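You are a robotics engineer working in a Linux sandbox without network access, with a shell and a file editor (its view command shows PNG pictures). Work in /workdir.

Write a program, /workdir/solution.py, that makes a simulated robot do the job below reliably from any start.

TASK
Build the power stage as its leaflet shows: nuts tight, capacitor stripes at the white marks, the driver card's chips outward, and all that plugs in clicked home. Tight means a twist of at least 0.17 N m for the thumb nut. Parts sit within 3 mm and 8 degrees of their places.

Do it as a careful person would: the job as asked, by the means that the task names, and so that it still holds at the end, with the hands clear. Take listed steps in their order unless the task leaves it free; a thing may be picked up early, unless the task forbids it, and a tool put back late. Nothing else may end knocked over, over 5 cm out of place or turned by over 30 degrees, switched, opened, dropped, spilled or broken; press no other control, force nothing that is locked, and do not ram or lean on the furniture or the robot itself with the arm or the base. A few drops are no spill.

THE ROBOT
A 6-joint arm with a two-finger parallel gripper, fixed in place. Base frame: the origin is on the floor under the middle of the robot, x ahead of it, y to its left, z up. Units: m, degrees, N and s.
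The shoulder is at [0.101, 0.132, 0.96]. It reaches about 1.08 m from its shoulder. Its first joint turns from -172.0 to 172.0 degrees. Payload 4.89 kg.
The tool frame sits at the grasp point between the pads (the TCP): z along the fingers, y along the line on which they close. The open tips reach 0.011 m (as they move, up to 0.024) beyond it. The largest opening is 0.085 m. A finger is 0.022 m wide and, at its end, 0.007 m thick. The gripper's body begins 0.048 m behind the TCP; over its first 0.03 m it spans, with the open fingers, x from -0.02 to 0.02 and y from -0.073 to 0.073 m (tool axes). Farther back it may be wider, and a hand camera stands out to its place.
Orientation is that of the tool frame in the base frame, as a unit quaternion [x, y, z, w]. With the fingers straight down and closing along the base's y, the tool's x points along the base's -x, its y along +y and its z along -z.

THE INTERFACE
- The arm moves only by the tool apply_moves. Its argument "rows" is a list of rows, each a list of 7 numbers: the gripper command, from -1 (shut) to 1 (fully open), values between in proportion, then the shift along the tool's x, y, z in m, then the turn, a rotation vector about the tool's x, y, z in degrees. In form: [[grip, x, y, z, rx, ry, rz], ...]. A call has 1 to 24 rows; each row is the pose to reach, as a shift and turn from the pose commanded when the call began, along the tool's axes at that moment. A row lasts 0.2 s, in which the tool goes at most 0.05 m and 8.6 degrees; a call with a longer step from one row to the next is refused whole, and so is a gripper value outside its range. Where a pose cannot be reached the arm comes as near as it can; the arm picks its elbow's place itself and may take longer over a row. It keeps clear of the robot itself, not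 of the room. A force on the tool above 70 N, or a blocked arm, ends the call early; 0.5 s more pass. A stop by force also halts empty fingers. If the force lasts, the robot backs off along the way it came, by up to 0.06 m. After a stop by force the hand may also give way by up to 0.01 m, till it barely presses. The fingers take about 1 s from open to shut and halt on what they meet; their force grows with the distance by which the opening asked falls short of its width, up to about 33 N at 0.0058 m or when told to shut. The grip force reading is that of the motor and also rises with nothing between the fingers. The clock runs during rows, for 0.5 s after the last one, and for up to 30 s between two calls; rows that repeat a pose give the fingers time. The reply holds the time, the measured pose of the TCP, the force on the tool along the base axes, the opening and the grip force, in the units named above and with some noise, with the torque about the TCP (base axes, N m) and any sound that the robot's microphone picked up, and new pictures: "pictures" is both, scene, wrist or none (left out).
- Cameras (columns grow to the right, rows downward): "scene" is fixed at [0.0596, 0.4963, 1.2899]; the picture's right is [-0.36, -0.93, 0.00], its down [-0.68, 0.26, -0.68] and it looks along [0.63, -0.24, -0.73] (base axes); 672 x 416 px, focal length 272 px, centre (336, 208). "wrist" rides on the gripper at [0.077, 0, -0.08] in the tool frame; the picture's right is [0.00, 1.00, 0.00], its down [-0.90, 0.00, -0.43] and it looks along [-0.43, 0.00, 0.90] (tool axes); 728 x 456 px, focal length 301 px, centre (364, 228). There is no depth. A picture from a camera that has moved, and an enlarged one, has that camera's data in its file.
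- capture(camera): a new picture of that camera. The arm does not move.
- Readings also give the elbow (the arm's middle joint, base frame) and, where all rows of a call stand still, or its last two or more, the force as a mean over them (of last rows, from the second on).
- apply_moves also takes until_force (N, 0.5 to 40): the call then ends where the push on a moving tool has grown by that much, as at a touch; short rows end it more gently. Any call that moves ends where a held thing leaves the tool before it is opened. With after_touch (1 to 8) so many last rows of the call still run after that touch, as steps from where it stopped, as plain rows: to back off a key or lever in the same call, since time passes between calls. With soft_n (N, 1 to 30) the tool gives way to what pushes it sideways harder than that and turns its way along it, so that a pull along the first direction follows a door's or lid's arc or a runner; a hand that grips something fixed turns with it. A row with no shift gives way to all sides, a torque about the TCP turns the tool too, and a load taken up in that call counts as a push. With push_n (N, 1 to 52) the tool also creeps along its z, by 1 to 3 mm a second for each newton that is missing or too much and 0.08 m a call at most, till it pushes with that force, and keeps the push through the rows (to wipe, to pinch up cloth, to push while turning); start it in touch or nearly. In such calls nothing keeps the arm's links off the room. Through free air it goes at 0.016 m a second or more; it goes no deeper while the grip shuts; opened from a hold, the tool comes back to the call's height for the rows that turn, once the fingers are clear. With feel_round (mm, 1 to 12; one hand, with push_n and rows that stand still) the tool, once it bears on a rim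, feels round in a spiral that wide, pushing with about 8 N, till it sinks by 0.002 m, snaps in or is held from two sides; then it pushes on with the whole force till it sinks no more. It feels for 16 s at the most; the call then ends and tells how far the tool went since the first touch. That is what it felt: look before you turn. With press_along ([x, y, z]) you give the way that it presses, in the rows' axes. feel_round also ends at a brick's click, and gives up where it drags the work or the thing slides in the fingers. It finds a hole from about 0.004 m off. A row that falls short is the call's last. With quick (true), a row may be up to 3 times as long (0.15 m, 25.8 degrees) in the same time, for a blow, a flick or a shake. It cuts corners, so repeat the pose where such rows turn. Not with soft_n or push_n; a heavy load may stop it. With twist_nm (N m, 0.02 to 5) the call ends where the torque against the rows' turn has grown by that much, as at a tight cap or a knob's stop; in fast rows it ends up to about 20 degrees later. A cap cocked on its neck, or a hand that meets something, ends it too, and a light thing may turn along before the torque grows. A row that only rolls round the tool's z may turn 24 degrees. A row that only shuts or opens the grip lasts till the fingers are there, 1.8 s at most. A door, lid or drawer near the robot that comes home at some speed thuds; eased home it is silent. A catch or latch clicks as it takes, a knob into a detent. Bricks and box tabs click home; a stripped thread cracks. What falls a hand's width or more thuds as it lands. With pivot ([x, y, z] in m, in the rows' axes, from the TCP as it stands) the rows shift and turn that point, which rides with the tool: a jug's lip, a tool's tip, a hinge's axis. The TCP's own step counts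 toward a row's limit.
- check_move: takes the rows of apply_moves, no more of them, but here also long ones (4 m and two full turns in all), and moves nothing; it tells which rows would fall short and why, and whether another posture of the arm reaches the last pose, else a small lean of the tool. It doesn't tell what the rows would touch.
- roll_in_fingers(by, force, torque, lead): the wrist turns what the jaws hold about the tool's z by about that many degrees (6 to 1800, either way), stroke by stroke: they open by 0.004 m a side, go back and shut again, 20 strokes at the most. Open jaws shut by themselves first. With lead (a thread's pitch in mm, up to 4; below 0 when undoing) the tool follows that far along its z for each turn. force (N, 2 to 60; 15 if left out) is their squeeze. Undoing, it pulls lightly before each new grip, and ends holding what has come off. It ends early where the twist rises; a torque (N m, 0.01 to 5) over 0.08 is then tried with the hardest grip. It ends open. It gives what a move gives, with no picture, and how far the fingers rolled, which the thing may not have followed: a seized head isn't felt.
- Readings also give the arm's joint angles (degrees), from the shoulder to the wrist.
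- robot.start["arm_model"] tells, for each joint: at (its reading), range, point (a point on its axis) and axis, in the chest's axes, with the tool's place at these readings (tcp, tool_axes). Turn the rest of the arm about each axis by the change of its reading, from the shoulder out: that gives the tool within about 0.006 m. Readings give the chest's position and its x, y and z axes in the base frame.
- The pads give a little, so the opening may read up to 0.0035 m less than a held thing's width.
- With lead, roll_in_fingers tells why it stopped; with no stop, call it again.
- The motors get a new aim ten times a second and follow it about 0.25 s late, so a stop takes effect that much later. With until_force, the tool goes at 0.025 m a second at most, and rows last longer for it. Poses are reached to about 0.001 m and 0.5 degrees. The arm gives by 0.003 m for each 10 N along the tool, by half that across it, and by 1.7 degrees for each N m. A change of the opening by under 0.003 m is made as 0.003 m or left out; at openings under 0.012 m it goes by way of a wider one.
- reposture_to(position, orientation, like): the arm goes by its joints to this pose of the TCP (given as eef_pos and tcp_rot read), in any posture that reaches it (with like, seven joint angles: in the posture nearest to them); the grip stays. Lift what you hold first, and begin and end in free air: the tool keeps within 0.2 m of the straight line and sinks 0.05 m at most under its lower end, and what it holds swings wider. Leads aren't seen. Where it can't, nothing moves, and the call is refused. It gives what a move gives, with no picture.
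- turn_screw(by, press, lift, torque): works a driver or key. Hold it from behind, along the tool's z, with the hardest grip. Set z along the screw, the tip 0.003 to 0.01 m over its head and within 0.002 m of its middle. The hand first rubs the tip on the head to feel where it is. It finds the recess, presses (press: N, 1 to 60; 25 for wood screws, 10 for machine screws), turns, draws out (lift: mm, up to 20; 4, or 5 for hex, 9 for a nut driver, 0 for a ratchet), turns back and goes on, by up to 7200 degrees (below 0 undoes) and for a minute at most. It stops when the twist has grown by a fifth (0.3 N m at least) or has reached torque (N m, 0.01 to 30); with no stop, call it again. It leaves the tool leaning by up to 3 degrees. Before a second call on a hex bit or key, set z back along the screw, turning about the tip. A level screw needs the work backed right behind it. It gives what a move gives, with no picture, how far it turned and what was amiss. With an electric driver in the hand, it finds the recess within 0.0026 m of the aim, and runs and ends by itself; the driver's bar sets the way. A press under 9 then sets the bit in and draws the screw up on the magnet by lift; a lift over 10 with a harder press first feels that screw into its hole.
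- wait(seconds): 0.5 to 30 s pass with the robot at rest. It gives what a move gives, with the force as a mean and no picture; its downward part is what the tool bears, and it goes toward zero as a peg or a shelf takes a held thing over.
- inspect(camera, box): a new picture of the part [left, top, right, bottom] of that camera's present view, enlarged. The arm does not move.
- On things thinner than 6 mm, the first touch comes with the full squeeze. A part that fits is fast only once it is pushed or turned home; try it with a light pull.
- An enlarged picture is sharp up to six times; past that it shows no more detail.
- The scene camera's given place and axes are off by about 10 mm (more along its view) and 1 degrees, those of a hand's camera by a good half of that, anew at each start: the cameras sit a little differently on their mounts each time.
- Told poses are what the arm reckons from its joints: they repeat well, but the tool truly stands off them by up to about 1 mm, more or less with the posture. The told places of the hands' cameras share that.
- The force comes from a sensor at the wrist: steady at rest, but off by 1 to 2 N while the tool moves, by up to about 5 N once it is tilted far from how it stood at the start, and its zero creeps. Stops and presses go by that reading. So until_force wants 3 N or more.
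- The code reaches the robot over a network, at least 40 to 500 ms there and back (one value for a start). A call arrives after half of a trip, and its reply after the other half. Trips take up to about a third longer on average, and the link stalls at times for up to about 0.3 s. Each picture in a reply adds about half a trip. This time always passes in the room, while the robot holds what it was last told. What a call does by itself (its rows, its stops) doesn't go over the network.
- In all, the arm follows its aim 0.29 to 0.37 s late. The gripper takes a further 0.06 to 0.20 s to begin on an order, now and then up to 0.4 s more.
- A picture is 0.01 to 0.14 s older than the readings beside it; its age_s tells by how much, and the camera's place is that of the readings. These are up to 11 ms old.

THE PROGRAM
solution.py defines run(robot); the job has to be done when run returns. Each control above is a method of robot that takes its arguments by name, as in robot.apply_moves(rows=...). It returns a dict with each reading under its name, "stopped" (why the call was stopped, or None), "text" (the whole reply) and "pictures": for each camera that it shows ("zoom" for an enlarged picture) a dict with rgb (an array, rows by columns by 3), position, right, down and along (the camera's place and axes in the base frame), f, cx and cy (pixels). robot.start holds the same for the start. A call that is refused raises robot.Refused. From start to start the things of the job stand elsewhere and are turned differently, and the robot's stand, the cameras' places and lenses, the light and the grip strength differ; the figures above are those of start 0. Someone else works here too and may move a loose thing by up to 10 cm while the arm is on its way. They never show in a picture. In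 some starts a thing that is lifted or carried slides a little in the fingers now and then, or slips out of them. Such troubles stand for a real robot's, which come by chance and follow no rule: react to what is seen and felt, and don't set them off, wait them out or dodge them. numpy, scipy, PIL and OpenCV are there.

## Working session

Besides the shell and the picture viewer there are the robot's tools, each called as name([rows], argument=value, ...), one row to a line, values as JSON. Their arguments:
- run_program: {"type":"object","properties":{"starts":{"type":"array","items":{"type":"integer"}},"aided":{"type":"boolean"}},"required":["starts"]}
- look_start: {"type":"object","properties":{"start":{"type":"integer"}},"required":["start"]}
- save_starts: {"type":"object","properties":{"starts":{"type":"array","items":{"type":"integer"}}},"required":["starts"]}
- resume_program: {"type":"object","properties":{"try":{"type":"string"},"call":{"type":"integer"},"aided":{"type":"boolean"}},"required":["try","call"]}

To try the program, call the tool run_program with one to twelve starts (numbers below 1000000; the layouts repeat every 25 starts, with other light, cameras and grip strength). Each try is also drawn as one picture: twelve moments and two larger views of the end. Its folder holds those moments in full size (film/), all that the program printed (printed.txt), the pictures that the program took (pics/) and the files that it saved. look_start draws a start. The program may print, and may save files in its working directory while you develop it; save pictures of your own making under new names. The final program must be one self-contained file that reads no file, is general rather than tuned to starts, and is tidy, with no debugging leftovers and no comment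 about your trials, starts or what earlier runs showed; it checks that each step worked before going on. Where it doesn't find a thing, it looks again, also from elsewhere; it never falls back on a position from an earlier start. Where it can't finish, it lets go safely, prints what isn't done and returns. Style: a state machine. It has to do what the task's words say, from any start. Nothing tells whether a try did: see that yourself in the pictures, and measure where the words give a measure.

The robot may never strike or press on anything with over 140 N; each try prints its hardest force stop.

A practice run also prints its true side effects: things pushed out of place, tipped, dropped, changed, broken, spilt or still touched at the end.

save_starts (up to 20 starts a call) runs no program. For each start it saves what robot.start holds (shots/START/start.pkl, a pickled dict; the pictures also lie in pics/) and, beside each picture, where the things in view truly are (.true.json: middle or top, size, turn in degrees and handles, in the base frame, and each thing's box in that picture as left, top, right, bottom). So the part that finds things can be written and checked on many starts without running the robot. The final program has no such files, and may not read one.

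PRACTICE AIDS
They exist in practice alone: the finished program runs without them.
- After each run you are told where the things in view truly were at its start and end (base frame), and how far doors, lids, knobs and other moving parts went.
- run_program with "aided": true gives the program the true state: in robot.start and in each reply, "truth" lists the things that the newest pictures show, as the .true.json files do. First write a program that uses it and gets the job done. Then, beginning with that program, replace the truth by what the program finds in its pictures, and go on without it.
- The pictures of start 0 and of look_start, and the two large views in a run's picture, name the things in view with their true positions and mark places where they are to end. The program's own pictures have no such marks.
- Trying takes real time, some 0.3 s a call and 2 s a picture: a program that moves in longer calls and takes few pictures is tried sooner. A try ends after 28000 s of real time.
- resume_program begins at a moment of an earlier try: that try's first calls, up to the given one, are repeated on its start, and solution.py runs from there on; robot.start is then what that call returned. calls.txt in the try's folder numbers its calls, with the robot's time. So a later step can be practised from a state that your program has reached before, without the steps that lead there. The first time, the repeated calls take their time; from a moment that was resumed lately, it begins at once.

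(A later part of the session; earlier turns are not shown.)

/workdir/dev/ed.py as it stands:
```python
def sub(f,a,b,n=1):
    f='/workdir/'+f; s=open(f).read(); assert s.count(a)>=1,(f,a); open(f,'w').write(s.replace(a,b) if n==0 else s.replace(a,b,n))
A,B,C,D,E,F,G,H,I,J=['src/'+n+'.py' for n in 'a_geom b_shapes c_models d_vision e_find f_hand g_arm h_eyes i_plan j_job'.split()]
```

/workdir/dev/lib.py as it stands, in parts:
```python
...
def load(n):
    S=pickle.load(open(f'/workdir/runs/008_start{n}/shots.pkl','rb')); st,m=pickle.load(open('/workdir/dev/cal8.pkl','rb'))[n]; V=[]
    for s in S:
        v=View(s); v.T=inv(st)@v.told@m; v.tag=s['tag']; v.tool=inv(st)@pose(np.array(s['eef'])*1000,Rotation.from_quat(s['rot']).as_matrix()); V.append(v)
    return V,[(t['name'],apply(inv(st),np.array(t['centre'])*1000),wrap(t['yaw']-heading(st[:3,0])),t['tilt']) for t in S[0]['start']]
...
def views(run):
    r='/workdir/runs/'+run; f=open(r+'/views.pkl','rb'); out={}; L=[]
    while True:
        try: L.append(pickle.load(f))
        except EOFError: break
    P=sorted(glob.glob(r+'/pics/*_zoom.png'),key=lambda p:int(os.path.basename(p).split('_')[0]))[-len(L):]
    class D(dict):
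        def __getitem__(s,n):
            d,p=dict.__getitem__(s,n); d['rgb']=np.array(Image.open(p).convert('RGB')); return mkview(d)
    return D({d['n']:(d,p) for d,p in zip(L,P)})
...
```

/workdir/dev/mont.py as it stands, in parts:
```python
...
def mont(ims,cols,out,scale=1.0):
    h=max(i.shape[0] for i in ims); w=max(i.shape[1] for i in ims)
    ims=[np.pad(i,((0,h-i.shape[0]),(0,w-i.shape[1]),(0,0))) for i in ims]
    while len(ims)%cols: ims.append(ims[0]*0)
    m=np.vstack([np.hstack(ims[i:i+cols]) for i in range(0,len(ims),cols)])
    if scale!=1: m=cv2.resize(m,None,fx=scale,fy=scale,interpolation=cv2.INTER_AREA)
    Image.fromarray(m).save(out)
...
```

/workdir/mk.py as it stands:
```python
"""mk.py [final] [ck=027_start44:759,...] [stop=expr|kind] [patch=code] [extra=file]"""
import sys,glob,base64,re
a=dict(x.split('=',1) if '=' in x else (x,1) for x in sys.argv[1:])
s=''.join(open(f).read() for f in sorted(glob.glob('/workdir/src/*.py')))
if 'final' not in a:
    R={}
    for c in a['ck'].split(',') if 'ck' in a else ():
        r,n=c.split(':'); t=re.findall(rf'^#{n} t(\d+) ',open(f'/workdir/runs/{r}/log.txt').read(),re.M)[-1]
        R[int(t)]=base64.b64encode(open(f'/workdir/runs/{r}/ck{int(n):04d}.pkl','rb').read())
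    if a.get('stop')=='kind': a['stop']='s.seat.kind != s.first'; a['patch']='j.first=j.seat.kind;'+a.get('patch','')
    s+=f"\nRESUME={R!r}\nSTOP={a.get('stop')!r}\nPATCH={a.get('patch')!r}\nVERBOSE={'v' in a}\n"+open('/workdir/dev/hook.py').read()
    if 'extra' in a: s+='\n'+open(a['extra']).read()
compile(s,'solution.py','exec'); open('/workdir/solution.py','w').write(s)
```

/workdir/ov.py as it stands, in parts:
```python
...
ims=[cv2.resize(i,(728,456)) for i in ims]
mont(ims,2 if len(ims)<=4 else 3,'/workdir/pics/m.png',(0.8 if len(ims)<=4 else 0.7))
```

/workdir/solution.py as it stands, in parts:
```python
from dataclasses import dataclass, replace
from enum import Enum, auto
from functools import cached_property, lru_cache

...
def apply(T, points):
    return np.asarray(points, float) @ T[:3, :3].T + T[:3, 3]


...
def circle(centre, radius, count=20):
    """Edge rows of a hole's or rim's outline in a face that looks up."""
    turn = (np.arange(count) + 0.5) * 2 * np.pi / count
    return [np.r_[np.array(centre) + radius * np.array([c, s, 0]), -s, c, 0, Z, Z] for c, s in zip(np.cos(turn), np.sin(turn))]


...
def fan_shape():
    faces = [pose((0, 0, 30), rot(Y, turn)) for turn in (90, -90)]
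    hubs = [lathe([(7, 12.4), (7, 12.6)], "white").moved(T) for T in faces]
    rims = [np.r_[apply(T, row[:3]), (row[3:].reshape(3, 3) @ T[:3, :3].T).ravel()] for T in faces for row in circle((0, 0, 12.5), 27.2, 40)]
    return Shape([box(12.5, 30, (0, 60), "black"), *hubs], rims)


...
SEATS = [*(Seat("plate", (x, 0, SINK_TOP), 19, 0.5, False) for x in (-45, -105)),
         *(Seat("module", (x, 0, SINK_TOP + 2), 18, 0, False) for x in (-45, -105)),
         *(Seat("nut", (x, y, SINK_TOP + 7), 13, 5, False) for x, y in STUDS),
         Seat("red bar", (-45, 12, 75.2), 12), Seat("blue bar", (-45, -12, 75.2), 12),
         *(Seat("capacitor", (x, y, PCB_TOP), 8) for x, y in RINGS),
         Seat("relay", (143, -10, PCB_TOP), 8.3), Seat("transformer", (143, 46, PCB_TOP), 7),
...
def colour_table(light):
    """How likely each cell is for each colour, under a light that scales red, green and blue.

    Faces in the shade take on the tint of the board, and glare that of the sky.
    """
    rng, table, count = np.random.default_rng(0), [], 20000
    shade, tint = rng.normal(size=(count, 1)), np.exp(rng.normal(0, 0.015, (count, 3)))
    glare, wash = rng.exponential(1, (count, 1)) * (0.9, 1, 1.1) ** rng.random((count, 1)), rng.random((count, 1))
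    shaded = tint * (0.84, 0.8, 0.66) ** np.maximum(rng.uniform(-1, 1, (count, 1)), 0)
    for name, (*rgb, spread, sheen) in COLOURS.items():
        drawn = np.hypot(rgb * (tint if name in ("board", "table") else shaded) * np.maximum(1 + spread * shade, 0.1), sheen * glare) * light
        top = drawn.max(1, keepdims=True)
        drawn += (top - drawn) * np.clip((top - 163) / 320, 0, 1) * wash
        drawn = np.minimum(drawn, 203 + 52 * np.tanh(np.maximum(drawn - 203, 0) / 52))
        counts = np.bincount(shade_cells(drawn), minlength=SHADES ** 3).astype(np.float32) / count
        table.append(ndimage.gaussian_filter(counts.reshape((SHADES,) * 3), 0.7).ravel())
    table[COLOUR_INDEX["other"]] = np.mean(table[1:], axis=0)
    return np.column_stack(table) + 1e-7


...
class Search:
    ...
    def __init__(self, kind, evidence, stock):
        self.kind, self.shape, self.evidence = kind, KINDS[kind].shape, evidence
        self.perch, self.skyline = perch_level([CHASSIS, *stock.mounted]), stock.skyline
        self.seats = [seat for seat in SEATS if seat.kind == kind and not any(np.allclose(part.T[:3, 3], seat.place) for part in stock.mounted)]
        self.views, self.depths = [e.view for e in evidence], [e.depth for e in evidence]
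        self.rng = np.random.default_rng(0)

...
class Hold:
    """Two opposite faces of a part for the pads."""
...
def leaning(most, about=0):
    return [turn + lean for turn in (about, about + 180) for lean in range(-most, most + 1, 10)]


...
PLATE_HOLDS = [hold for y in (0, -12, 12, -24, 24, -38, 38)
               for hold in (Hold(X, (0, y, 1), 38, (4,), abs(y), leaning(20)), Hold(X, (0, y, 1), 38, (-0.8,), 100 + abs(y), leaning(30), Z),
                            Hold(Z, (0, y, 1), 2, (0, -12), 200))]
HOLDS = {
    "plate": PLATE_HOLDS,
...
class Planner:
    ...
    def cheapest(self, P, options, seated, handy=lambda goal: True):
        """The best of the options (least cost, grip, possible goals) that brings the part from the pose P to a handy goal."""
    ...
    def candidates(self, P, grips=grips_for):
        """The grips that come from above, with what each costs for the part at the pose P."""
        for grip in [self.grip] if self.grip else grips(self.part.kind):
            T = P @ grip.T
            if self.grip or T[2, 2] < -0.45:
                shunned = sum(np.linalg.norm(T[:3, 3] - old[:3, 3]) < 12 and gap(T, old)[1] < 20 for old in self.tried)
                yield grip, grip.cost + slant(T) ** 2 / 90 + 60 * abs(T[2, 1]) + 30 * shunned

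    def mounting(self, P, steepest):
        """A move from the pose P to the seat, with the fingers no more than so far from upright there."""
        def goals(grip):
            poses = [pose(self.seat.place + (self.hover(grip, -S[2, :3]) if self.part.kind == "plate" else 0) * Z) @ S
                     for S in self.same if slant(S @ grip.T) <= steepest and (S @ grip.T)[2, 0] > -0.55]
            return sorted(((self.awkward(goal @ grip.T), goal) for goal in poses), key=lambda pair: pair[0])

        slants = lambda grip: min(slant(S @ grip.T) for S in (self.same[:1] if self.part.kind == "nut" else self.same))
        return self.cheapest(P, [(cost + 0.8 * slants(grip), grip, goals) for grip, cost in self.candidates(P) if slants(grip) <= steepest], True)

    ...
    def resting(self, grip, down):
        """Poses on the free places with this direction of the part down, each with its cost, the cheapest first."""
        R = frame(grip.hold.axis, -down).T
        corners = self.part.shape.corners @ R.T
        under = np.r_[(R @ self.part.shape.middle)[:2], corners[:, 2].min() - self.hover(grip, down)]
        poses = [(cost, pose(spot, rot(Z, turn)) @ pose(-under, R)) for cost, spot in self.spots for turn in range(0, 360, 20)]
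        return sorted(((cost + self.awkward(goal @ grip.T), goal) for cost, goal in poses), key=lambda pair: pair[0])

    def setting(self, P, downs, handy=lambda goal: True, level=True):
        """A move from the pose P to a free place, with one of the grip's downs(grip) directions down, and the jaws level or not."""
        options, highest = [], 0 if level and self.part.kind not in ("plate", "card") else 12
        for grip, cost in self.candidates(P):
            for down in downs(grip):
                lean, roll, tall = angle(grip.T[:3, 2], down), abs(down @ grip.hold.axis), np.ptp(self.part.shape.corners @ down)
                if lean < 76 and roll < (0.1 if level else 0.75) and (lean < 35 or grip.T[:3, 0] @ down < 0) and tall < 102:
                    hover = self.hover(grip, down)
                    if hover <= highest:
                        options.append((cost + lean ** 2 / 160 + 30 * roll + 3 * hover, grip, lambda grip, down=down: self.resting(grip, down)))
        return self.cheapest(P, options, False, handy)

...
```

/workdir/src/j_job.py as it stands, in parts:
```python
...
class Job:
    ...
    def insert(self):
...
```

```bash
cd /workdir && python3 - <<'E'
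exec(open('/workdir/dev/ed.py').read())
sub(C,'''    rims = [np.r_[apply(T, row[:3]), (row[3:].reshape(3, 3) @ T[:3, :3].T).ravel()] for T in faces for row in circle((0, 0, 12.5), 27.2, 40)]''',
'''    rims = [np.r_[apply(T, row[:3]), (row[3:].reshape(3, 3) @ T[:3, :3].T).ravel()]
            for T in faces for row in circle((0, 0, 12.5), 27.2, 40)]''')
sub(E,'''        drawn = np.hypot(rgb * (tint if name in ("board", "table") else shaded) * np.maximum(1 + spread * shade, 0.1), sheen * glare) * light''',
'''        matte = rgb * (tint if name in ("board", "table") else shaded) * np.maximum(1 + spread * shade, 0.1)
        drawn = np.hypot(matte, sheen * glare) * light''')
sub(E,'''        self.seats = [seat for seat in SEATS if seat.kind == kind and not any(np.allclose(part.T[:3, 3], seat.place) for part in stock.mounted)]''',
'''        self.seats = [seat for seat in SEATS
                      if seat.kind == kind and not any(np.allclose(part.T[:3, 3], seat.place) for part in stock.mounted)]''')
sub(I,'''               for hold in (Hold(X, (0, y, 1), 38, (4,), abs(y), leaning(20)), Hold(X, (0, y, 1), 38, (-0.8,), 100 + abs(y), leaning(30), Z),
''','''               for hold in (Hold(X, (0, y, 1), 38, (4,), abs(y), leaning(20)),
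                            Hold(X, (0, y, 1), 38, (-0.8,), 100 + abs(y), leaning(30), Z),
''')
sub(I,'''        return self.cheapest(P, [(cost + 0.8 * slants(grip), grip, goals) for grip, cost in self.candidates(P) if slants(grip) <= steepest], True)''',
'''        options = [(cost + 0.8 * slants(grip), grip, goals) for grip, cost in self.candidates(P) if slants(grip) <= steepest]
        return self.cheapest(P, options, True)''')
sub(I,'''                        options.append((cost + lean ** 2 / 160 + 30 * roll + 3 * hover, grip, lambda grip, down=down: self.resting(grip, down)))''',
'''                        options.append((cost + lean ** 2 / 160 + 30 * roll + 3 * hover, grip, partial(self.resting, down=down)))''')
sub(A,'from functools import cached_property, lru_cache','from functools import cached_property, lru_cache, partial')
sub(A,'from dataclasses import','''"""Builds the power stage: finds each part with the hand's camera, mounts it in the leaflet's order and checks it."""

from dataclasses import''')
E
python3 mk.py final; awk 'length>140{print FILENAME":"FNR": "$0}' src/*.py; python3 dev/t67.py | sed -n '1,3p'; python3 dev/t_rand.py "(0,2,4,8,10,13,14,15,16)" "range(2)"; tail -5 solution.py
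```

```text
relay [453.713  10.133   1.784] [[-0.14, 0.0, 0.99], [0.99, 0.01, 0.14], [-0.01, 1.0, -0.0]] 0.9818183183670044
reach 1020.4048017188612 [ 0.589  0.808 -0.   ]
(28, 42, 49.783157005483645, 49.78315700548365, False, np.float64(123.78865174114773), 90.21820425035062) 2.855403423309326
2 1 module [-329. -101.   14.] (135) w34 45>45 c171 (135) w62 45>0 c78 (92) w62 42>50 c89 (0) w33 0>0 c0 t4
8 0 red bar [ 107. -136.   10.] (180) w14 0>0 c49 (180) w14 10>69 c90 (90) w24 30>60 c65 (0) w24 0>0 c8 t7
16 18
        return None


def run(robot):
    Job(robot).run()
```

run_program(starts=[20,21,22,23,24])

```text
start 20: the program ran to its end; ended at 2484 s after 801 calls; force stops 0; side effects: none; picture: runs/056_start20/film.png
truly, at the start (base frame, m): pink insulator plate middle [0.797, -0.259, 0.759], turned -135.0 degrees; white switching module middle [0.64, -0.122, 0.769], turned -109.0 degrees; pink insulator plate middle [0.85, -0.206, 0.759], turned -135.0 degrees; white switching module middle [0.737, -0.107, 0.769], turned -141.0 degrees; small square fan middle [0.859, -0.03, 0.752], turned 135.0 degrees; thumb nut middle [0.592, -0.196, 0.77], turned -135.0 degrees; thumb nut middle [0.557, -0.231, 0.77], turned -135.0 degrees; thumb nut middle [0.53, -0.295, 0.76], turned -176.0 degrees; thumb nut middle [0.43, -0.299, 0.76], turned 159.0 degrees; red bus bar middle [0.408, -0.415, 0.766], turned -135.0 degrees; blue bus bar middle [0.376, -0.383, 0.766], turned -135.0 degrees; striped capacitor middle [0.331, -0.48, 0.768], turned 63.0 degrees; striped capacitor middle [0.229, -0.522, 0.768], turned 97.0 degrees; striped capacitor middle [0.186, -0.607, 0.768], turned -111.0 degrees; main transformer middle [0.19,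 -0.687, 0.762], turned 44.0 degrees; orange start relay middle [0.472, -0.767, 0.751], turned -55.0 degrees
truly, at the end (base frame, m): pink insulator plate middle [0.61, -0.39, 0.797], turned -135.0 degrees; white switching module middle [0.61, -0.391, 0.817], turned -135.0 degrees; pink insulator plate middle [0.652, -0.347, 0.797], turned -135.0 degrees; white switching module middle [0.652, -0.348, 0.817], turned 45.0 degrees; small square fan middle [0.695, -0.306, 0.786], turned -135.0 degrees; thumb nut middle [0.68, -0.376, 0.823], turned 76.0 degrees; thumb nut middle [0.638, -0.419, 0.823], turned 54.0 degrees; thumb nut middle [0.624, -0.32, 0.823], turned 6.0 degrees; thumb nut middle [0.581, -0.362, 0.823], turned -80.0 degrees; red bus bar middle [0.618, -0.399, 0.835], turned -135.0 degrees; blue bus bar middle [0.601, -0.382, 0.835], turned -135.0 degrees; striped capacitor middle [0.561, -0.507, 0.793], turned -136.0 degrees; striped capacitor middle [0.493, -0.439, 0.793], turned -137.0 degrees; striped capacitor middle [0.527, -0.473, 0.793], turned -137.0 degrees; main transformer middle [0.509, -0.556, 0.796], turned -135.0 degrees; orange start relay middle [0.47, -0.516, 0.783], turned -135.0 degrees
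The power stage is built.

start 21: the program ran to its end; ended at 2110 s after 593 calls; force stops 0; side effects: none; picture: runs/056_start21/film.png
truly, at the start (base frame, m): pink insulator plate middle [0.471, 0.726, 0.759], turned -45.0 degrees; white switching module middle [0.36, 0.589, 0.769], turned -176.0 degrees; pink insulator plate middle [0.418, 0.779, 0.759], turned -45.0 degrees; white switching module middle [0.251, 0.675, 0.769], turned 17.0 degrees; small square fan middle [0.371, 0.88, 0.776], turned -119.0 degrees; thumb nut middle [0.397, 0.518, 0.76], turned -94.0 degrees; thumb nut middle [0.477, 0.495, 0.76], turned -152.0 degrees; thumb nut middle [0.466, 0.391, 0.755], turned 159.0 degrees; thumb nut middle [0.543, 0.413, 0.76], turned 74.0 degrees; red bus bar middle [0.627, 0.338, 0.766], turned -45.0 degrees; blue bus bar middle [0.595, 0.306, 0.766], turned -45.0 degrees; striped capacitor middle [0.691, 0.235, 0.768], turned 68.0 degrees; striped capacitor middle [0.724, 0.168, 0.768], turned -65.0 degrees; striped capacitor middle [0.853, 0.207, 0.768], turned -66.0 degrees; main transformer middle [0.859, 0.083, 0.762], turned -169.0 degrees; orange start relay middle [0.885, 0.262, 0.761], turned 139.0 degrees
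truly, at the end (base frame, m): pink insulator plate middle [0.602, 0.539, 0.797], turned -45.0 degrees; white switching module middle [0.559, 0.582, 0.817], turned -45.0 degrees; pink insulator plate middle [0.56, 0.581, 0.797], turned -45.0 degrees; white switching module middle [0.602, 0.539, 0.817], turned 135.0 degrees; small square fan middle [0.517, 0.623, 0.786], turned -45.0 degrees; thumb nut middle [0.588, 0.61, 0.823], turned 84.0 degrees; thumb nut middle [0.574, 0.511, 0.823], turned -61.0 degrees; thumb nut middle [0.531, 0.553, 0.823], turned -141.0 degrees; thumb nut middle [0.63, 0.567, 0.823], turned 85.0 degrees; red bus bar middle [0.61, 0.548, 0.835], turned 135.0 degrees; blue bus bar middle [0.593, 0.531, 0.835], turned 136.0 degrees; striped capacitor middle [0.651, 0.422, 0.793], turned -46.0 degrees; striped capacitor middle [0.685, 0.456, 0.793], turned -46.0 degrees; striped capacitor middle [0.719, 0.49, 0.793], turned -47.0 degrees; main transformer middle [0.768, 0.439, 0.796], turned 135.0 degrees; orange start relay middle [0.728, 0.399, 0.783], turned -45.0 degrees
The module does not show where it should.
The module is not where it was.
The power stage is built.

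start 22: the program ran to its end; ended at 1955 s after 619 calls; force stops 0; side effects: none; picture: runs/056_start22/film.png
truly, at the start (base frame, m): pink insulator plate middle [0.797, 0.43, 0.759], turned -90.0 degrees; white switching module middle [0.647, 0.425, 0.769], turned -86.0 degrees; pink insulator plate middle [0.797, 0.505, 0.759], turned -90.0 degrees; white switching module middle [0.647, 0.495, 0.769], turned -96.0 degrees; small square fan middle [0.702, 0.56, 0.78], turned -82.0 degrees; thumb nut middle [0.589, 0.356, 0.76], turned -142.0 degrees; thumb nut middle [0.64, 0.293, 0.76], turned -84.0 degrees; thumb nut middle [0.651, 0.246, 0.76], turned 39.0 degrees; thumb nut middle [0.574, 0.198, 0.76], turned -5.0 degrees; red bus bar middle [0.632, 0.045, 0.766], turned -90.0 degrees; blue bus bar middle [0.587, 0.045, 0.766], turned -90.0 degrees; striped capacitor middle [0.592, -0.093, 0.768], turned 68.0 degrees; striped capacitor middle [0.699, -0.183, 0.768], turned 114.0 degrees; striped capacitor middle [0.747, -0.258, 0.767], turned 145.0 degrees; main transformer middle [0.712, -0.105, 0.778], turned -78.0 degrees; orange start relay middle [0.882, -0.138, 0.761], turned -121.0 degrees
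truly, at the end (base frame, m): pink insulator plate middle [0.757, 0.205, 0.797], turned -90.0 degrees; white switching module middle [0.757, 0.205, 0.817], turned 90.0 degrees; pink insulator plate middle [0.757, 0.265, 0.797], turned -90.0 degrees; white switching module middle [0.757, 0.264, 0.817], turned -90.0 degrees; small square fan middle [0.757, 0.325, 0.786], turned -90.0 degrees; thumb nut middle [0.797, 0.265, 0.823], turned 128.0 degrees; thumb nut middle [0.717, 0.265, 0.823], turned 32.0 degrees; thumb nut middle [0.717, 0.205, 0.823], turned 57.0 degrees; thumb nut middle [0.797, 0.205, 0.823], turned 67.0 degrees; red bus bar middle [0.769, 0.205, 0.835], turned 90.0 degrees; blue bus bar middle [0.745, 0.205, 0.835], turned 90.0 degrees; striped capacitor middle [0.709, 0.088, 0.793], turned -91.0 degrees; striped capacitor middle [0.757, 0.088, 0.793], turned -90.0 degrees; striped capacitor middle [0.805, 0.088, 0.793], turned -90.0 degrees; main transformer middle [0.803, 0.017, 0.796], turned 90.0 degrees; orange start relay middle [0.747, 0.017, 0.783], turned -90.0 degrees
The capacitor does not show where it should.
The capacitor is not where it was.
INSERT: the capacitor does not go in
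LIFT: the part slipped in the fingers
ALIGN: the part slipped in the fingers
The power stage is built.

start 23: the program ran to its end; ended at 2004 s after 617 calls; force stops 0; side effects: none; picture: runs/056_start23/film.png
truly, at the start (base frame, m): pink insulator plate middle [0.542, 0.726, 0.759], turned -45.0 degrees; white switching module middle [0.45, 0.69, 0.769], turned 30.0 degrees; pink insulator plate middle [0.489, 0.779, 0.759], turned -45.0 degrees; white switching module middle [0.347, 0.647, 0.769], turned 177.0 degrees; small square fan middle [0.383, 0.751, 0.78], turned -37.0 degrees; thumb nut middle [0.525, 0.532, 0.76], turned -87.0 degrees; thumb nut middle [0.514, 0.486, 0.77], turned -45.0 degrees; thumb nut middle [0.549, 0.45, 0.77], turned -45.0 degrees; thumb nut middle [0.603, 0.438, 0.76], turned -150.0 degrees; red bus bar middle [0.688, 0.344, 0.763], turned -58.0 degrees; blue bus bar middle [0.666, 0.305, 0.766], turned -45.0 degrees; striped capacitor middle [0.835, 0.289, 0.768], turned -88.0 degrees; striped capacitor middle [0.955, 0.293, 0.768], turned 34.0 degrees; striped capacitor middle [0.904, 0.141, 0.768], turned 34.0 degrees; main transformer middle [0.771, 0.129, 0.768], turned 144.0 degrees; orange start relay middle [0.992, 0.248, 0.761], turned 47.0 degrees
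truly, at the end (base frame, m): pink insulator plate middle [0.63, 0.581, 0.797], turned -45.0 degrees; white switching module middle [0.631, 0.582, 0.817], turned 135.0 degrees; pink insulator plate middle [0.674, 0.538, 0.797], turned -45.0 degrees; white switching module middle [0.673, 0.539, 0.817], turned -45.0 degrees; small square fan middle [0.589, 0.624, 0.786], turned -45.0 degrees; thumb nut middle [0.602, 0.553, 0.823], turned 127.0 degrees; thumb nut middle [0.659, 0.609, 0.823], turned -49.0 degrees; thumb nut middle [0.701, 0.567, 0.823], turned -45.0 degrees; thumb nut middle [0.645, 0.51, 0.823], turned -97.0 degrees; red bus bar middle [0.682, 0.547, 0.835], turned -45.0 degrees; blue bus bar middle [0.665, 0.53, 0.835], turned 135.0 degrees; striped capacitor middle [0.79, 0.49, 0.793], turned -47.0 degrees; striped capacitor middle [0.722, 0.422, 0.793], turned -45.0 degrees; striped capacitor middle [0.756, 0.456, 0.793], turned -46.0 degrees; main transformer middle [0.839, 0.438, 0.796], turned -45.0 degrees; orange start relay middle [0.799, 0.399, 0.783], turned 135.0 degrees
The power stage is built.

start 24: the program ran to its end; ended at 1993 s after 648 calls; force stops 0; side effects: none; picture: runs/056_start24/film.png
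truly, at the start (base frame, m): pink insulator plate middle [0.577, 0.762, 0.759], turned -45.0 degrees; white switching module middle [0.475, 0.652, 0.769], turned -41.0 degrees; pink insulator plate middle [0.524, 0.815, 0.759], turned -45.0 degrees; white switching module middle [0.338, 0.717, 0.769], turned -179.0 degrees; small square fan middle [0.408, 0.798, 0.78], turned -131.0 degrees; thumb nut middle [0.483, 0.555, 0.76], turned -179.0 degrees; thumb nut middle [0.535, 0.578, 0.76], turned -98.0 degrees; thumb nut middle [0.542, 0.493, 0.76], turned 135.0 degrees; thumb nut middle [0.656, 0.434, 0.76], turned -36.0 degrees; red bus bar middle [0.733, 0.373, 0.766], turned -45.0 degrees; blue bus bar middle [0.698, 0.317, 0.76], turned 114.0 degrees; striped capacitor middle [0.806, 0.247, 0.768], turned 25.0 degrees; striped capacitor middle [0.952, 0.271, 0.767], turned -146.0 degrees; striped capacitor middle [0.88, 0.145, 0.767], turned 167.0 degrees; main transformer middle [0.87, 0.334, 0.772], turned -22.0 degrees; orange start relay middle [0.931, 0.239, 0.761], turned 136.0 degrees
truly, at the end (base frame, m): pink insulator plate middle [0.708, 0.575, 0.797], turned -45.0 degrees; white switching module middle [0.666, 0.618, 0.817], turned -45.0 degrees; pink insulator plate middle [0.666, 0.617, 0.797], turned -45.0 degrees; white switching module middle [0.708, 0.574, 0.817], turned -45.0 degrees; small square fan middle [0.624, 0.659, 0.786], turned -45.0 degrees; thumb nut middle [0.694, 0.645, 0.823], turned -164.0 degrees; thumb nut middle [0.68, 0.546, 0.823], turned -96.0 degrees; thumb nut middle [0.737, 0.603, 0.823], turned -110.0 degrees; thumb nut middle [0.638, 0.589, 0.823], turned -61.0 degrees; red bus bar middle [0.717, 0.583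, 0.835], turned 135.0 degrees; blue bus bar middle [0.7, 0.566, 0.835], turned -45.0 degrees; striped capacitor middle [0.825, 0.525, 0.793], turned -47.0 degrees; striped capacitor middle [0.791, 0.491, 0.793], turned -46.0 degrees; striped capacitor middle [0.757, 0.458, 0.793], turned -45.0 degrees; main transformer middle [0.874, 0.474, 0.796], turned -45.0 degrees; orange start relay middle [0.834, 0.434, 0.783], turned 135.0 degrees
The module does not show where it should.
The module is not where it was.
The power stage is built.
```

```bash
cd /workdir && ls runs/056_start20 runs/056_start20/film; ls runs/056_start20/pics | tail -4; tail -12 runs/056_start20/calls.txt | cut -c1-250; cat > dev/ends.py <<'E'
"""ends.py RUN : the last two pictures that the program took, per start"""
import sys,glob,os,cv2,numpy as np
from PIL import Image
sys.path.insert(0,'/workdir/dev'); from mont import mont
ims=[]
for r in sorted(glob.glob(f'/workdir/runs/{sys.argv[1]}_start*'),key=lambda r:int(r.split('start')[1])):
    if len(sys.argv)>2 and r.split('start')[1] not in sys.argv[2:]: continue
    P=sorted(glob.glob(r+'/pics/*_zoom.png'),key=lambda p:int(os.path.basename(p).split('_')[0]))
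    for p in P[-2:]:
        im=np.ascontiguousarray(np.array(Image.open(p).convert('RGB'))[::-1,::-1]); cv2.putText(im,r.split('_')[-1],(5,24),0,.9,(255,255,0),2); ims.append(im)
mont(ims,4 if len(ims)>6 else 2,'/workdir/pics/m.png',0.66 if len(ims)>6 else 0.9)
E
python3 dev/ends.py 056
```

```text
runs/056_start20:
calls.txt
film
film.png
pics
printed.txt
solution.py

runs/056_start20/film:
00_0s.png
01_72s.png
02_138s.png
03_197s.png
04_276s.png
05_439s.png
06_708s.png
07_1227s.png
08_1490s.png
09_1745s.png
10_2147s.png
11_2484s.png
858_zoom.json
858_zoom.png
860_zoom.json
860_zoom.png
790 2458.4 s apply_moves
791 2460.4 s apply_moves
792 2466.2 s apply_moves
793 2467.5 s apply_moves
794 2469.7 s apply_moves
795 2471.9 s apply_moves
796 2472.2 s inspect
797 2475.9 s apply_moves
798 2476.3 s inspect
799 2480.0 s apply_moves
800 2480.4 s inspect
801 2483.8 s apply_moves
```

View /workdir/pics/m.png

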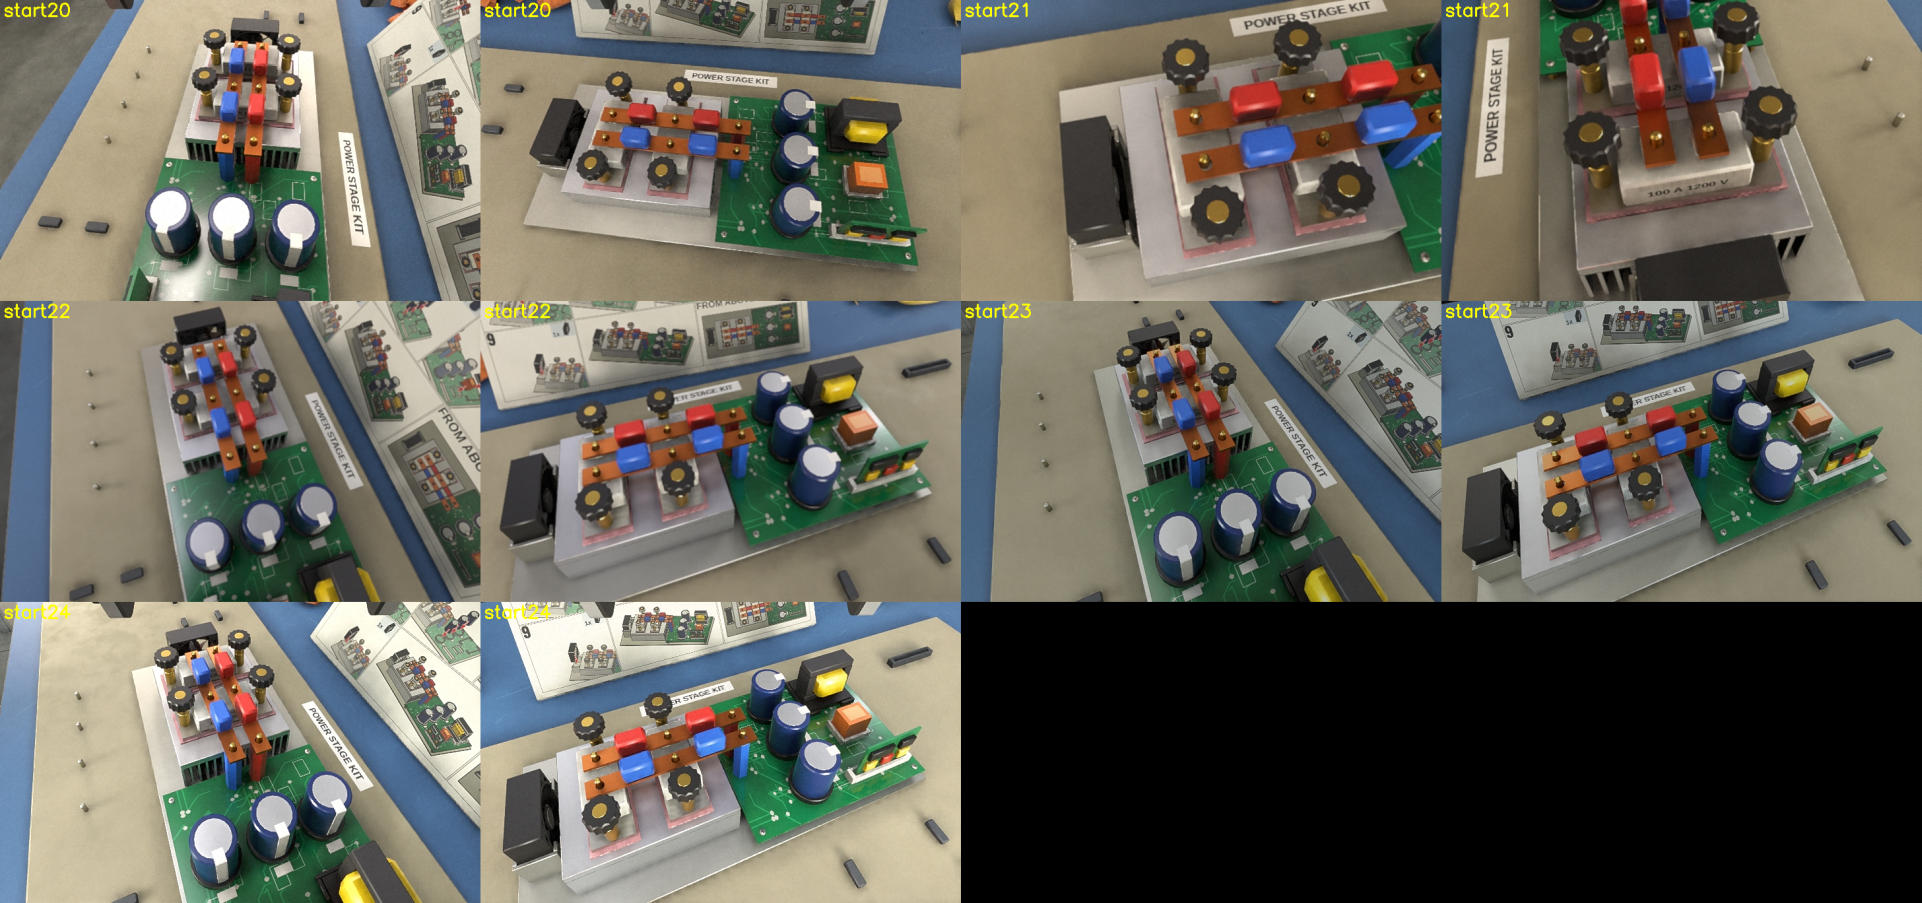

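View /workdir/runs/056_start22/film.png

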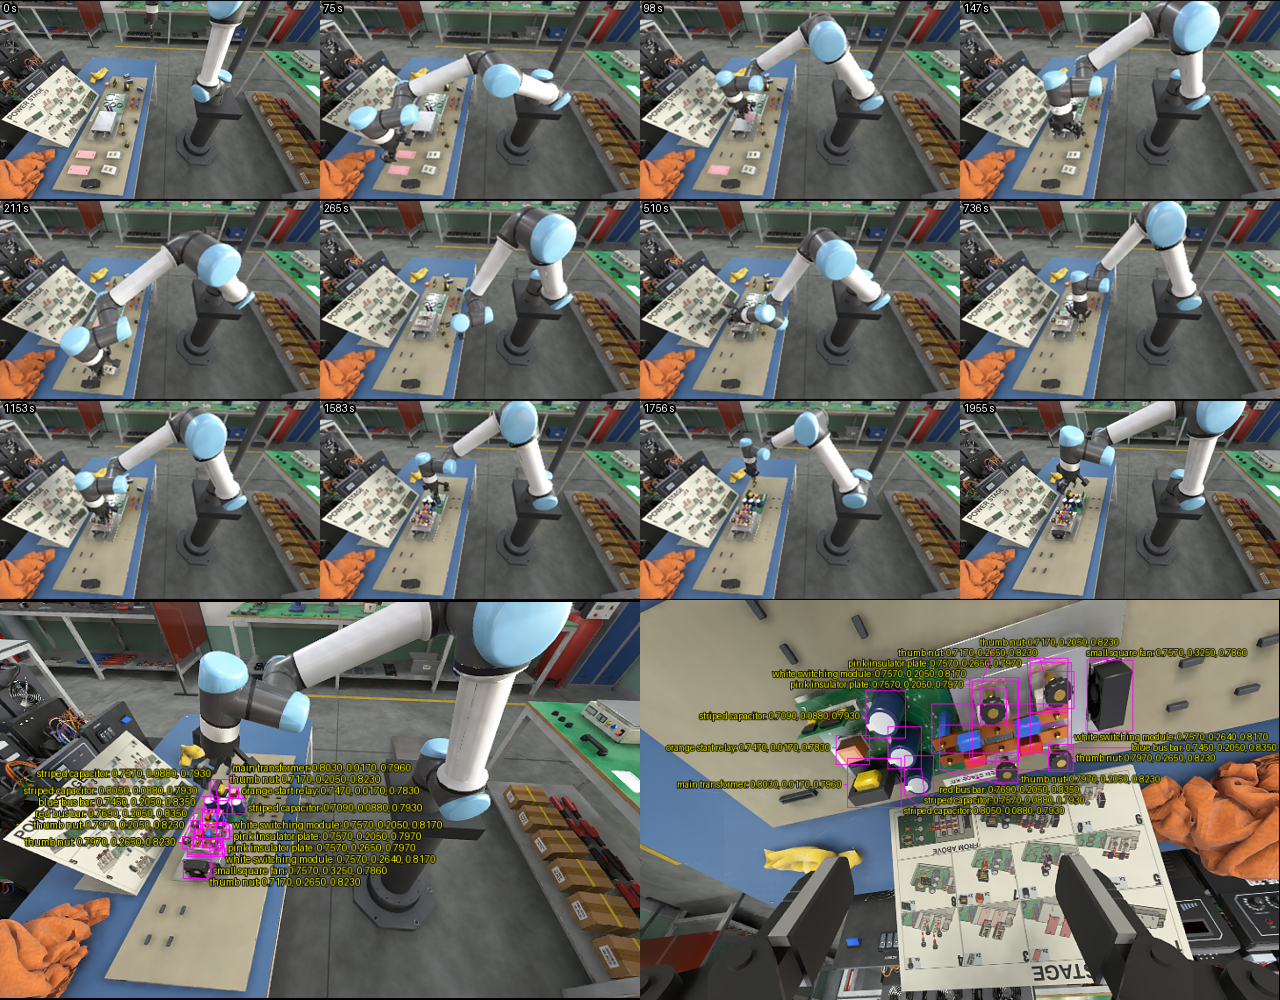

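```bash
cd /workdir && cp solution.py final_056.py && cat > dev/ends.py <<'E'
"""ends.py RUN [starts]: per start, the wide view of the closing inspection that best shows the board half"""
import sys,glob,os,cv2,json,numpy as np
from PIL import Image
sys.path.insert(0,'/workdir/dev'); from mont import mont
ims=[]
for r in sorted(glob.glob(f'/workdir/runs/{sys.argv[1]}_start*'),key=lambda r:int(r.split('start')[1])):
    if len(sys.argv)>2 and r.split('start')[1] not in sys.argv[2:]: continue
    P=sorted(glob.glob(r+'/pics/*_zoom.png'),key=lambda p:int(os.path.basename(p).split('_')[0]))
    f=lambda p:json.load(open(p[:-3]+'json'))['f']
    P=[p for p in P if abs(f(p)/301-1.7)<0.12][-2:]
    def spread(p):
        im=np.array(Image.open(p).convert('RGB')).astype(int); m=(im[...,1]>im[...,0]+25)&(im[...,1]>im[...,2]+8)
        return np.nonzero(m)[1].mean()
    p=min(P,key=spread)
    im=np.ascontiguousarray(np.array(Image.open(p).convert('RGB'))[::-1,::-1]); cv2.putText(im,r.split('_')[-1],(5,24),0,.9,(255,255,0),2); ims.append(im)
mont(ims,4 if len(ims)>6 else 2,'/workdir/pics/m.png',0.66 if len(ims)>6 else 0.9)
E
python3 dev/ends.py 056 20 21
```

```text
(no output)
```

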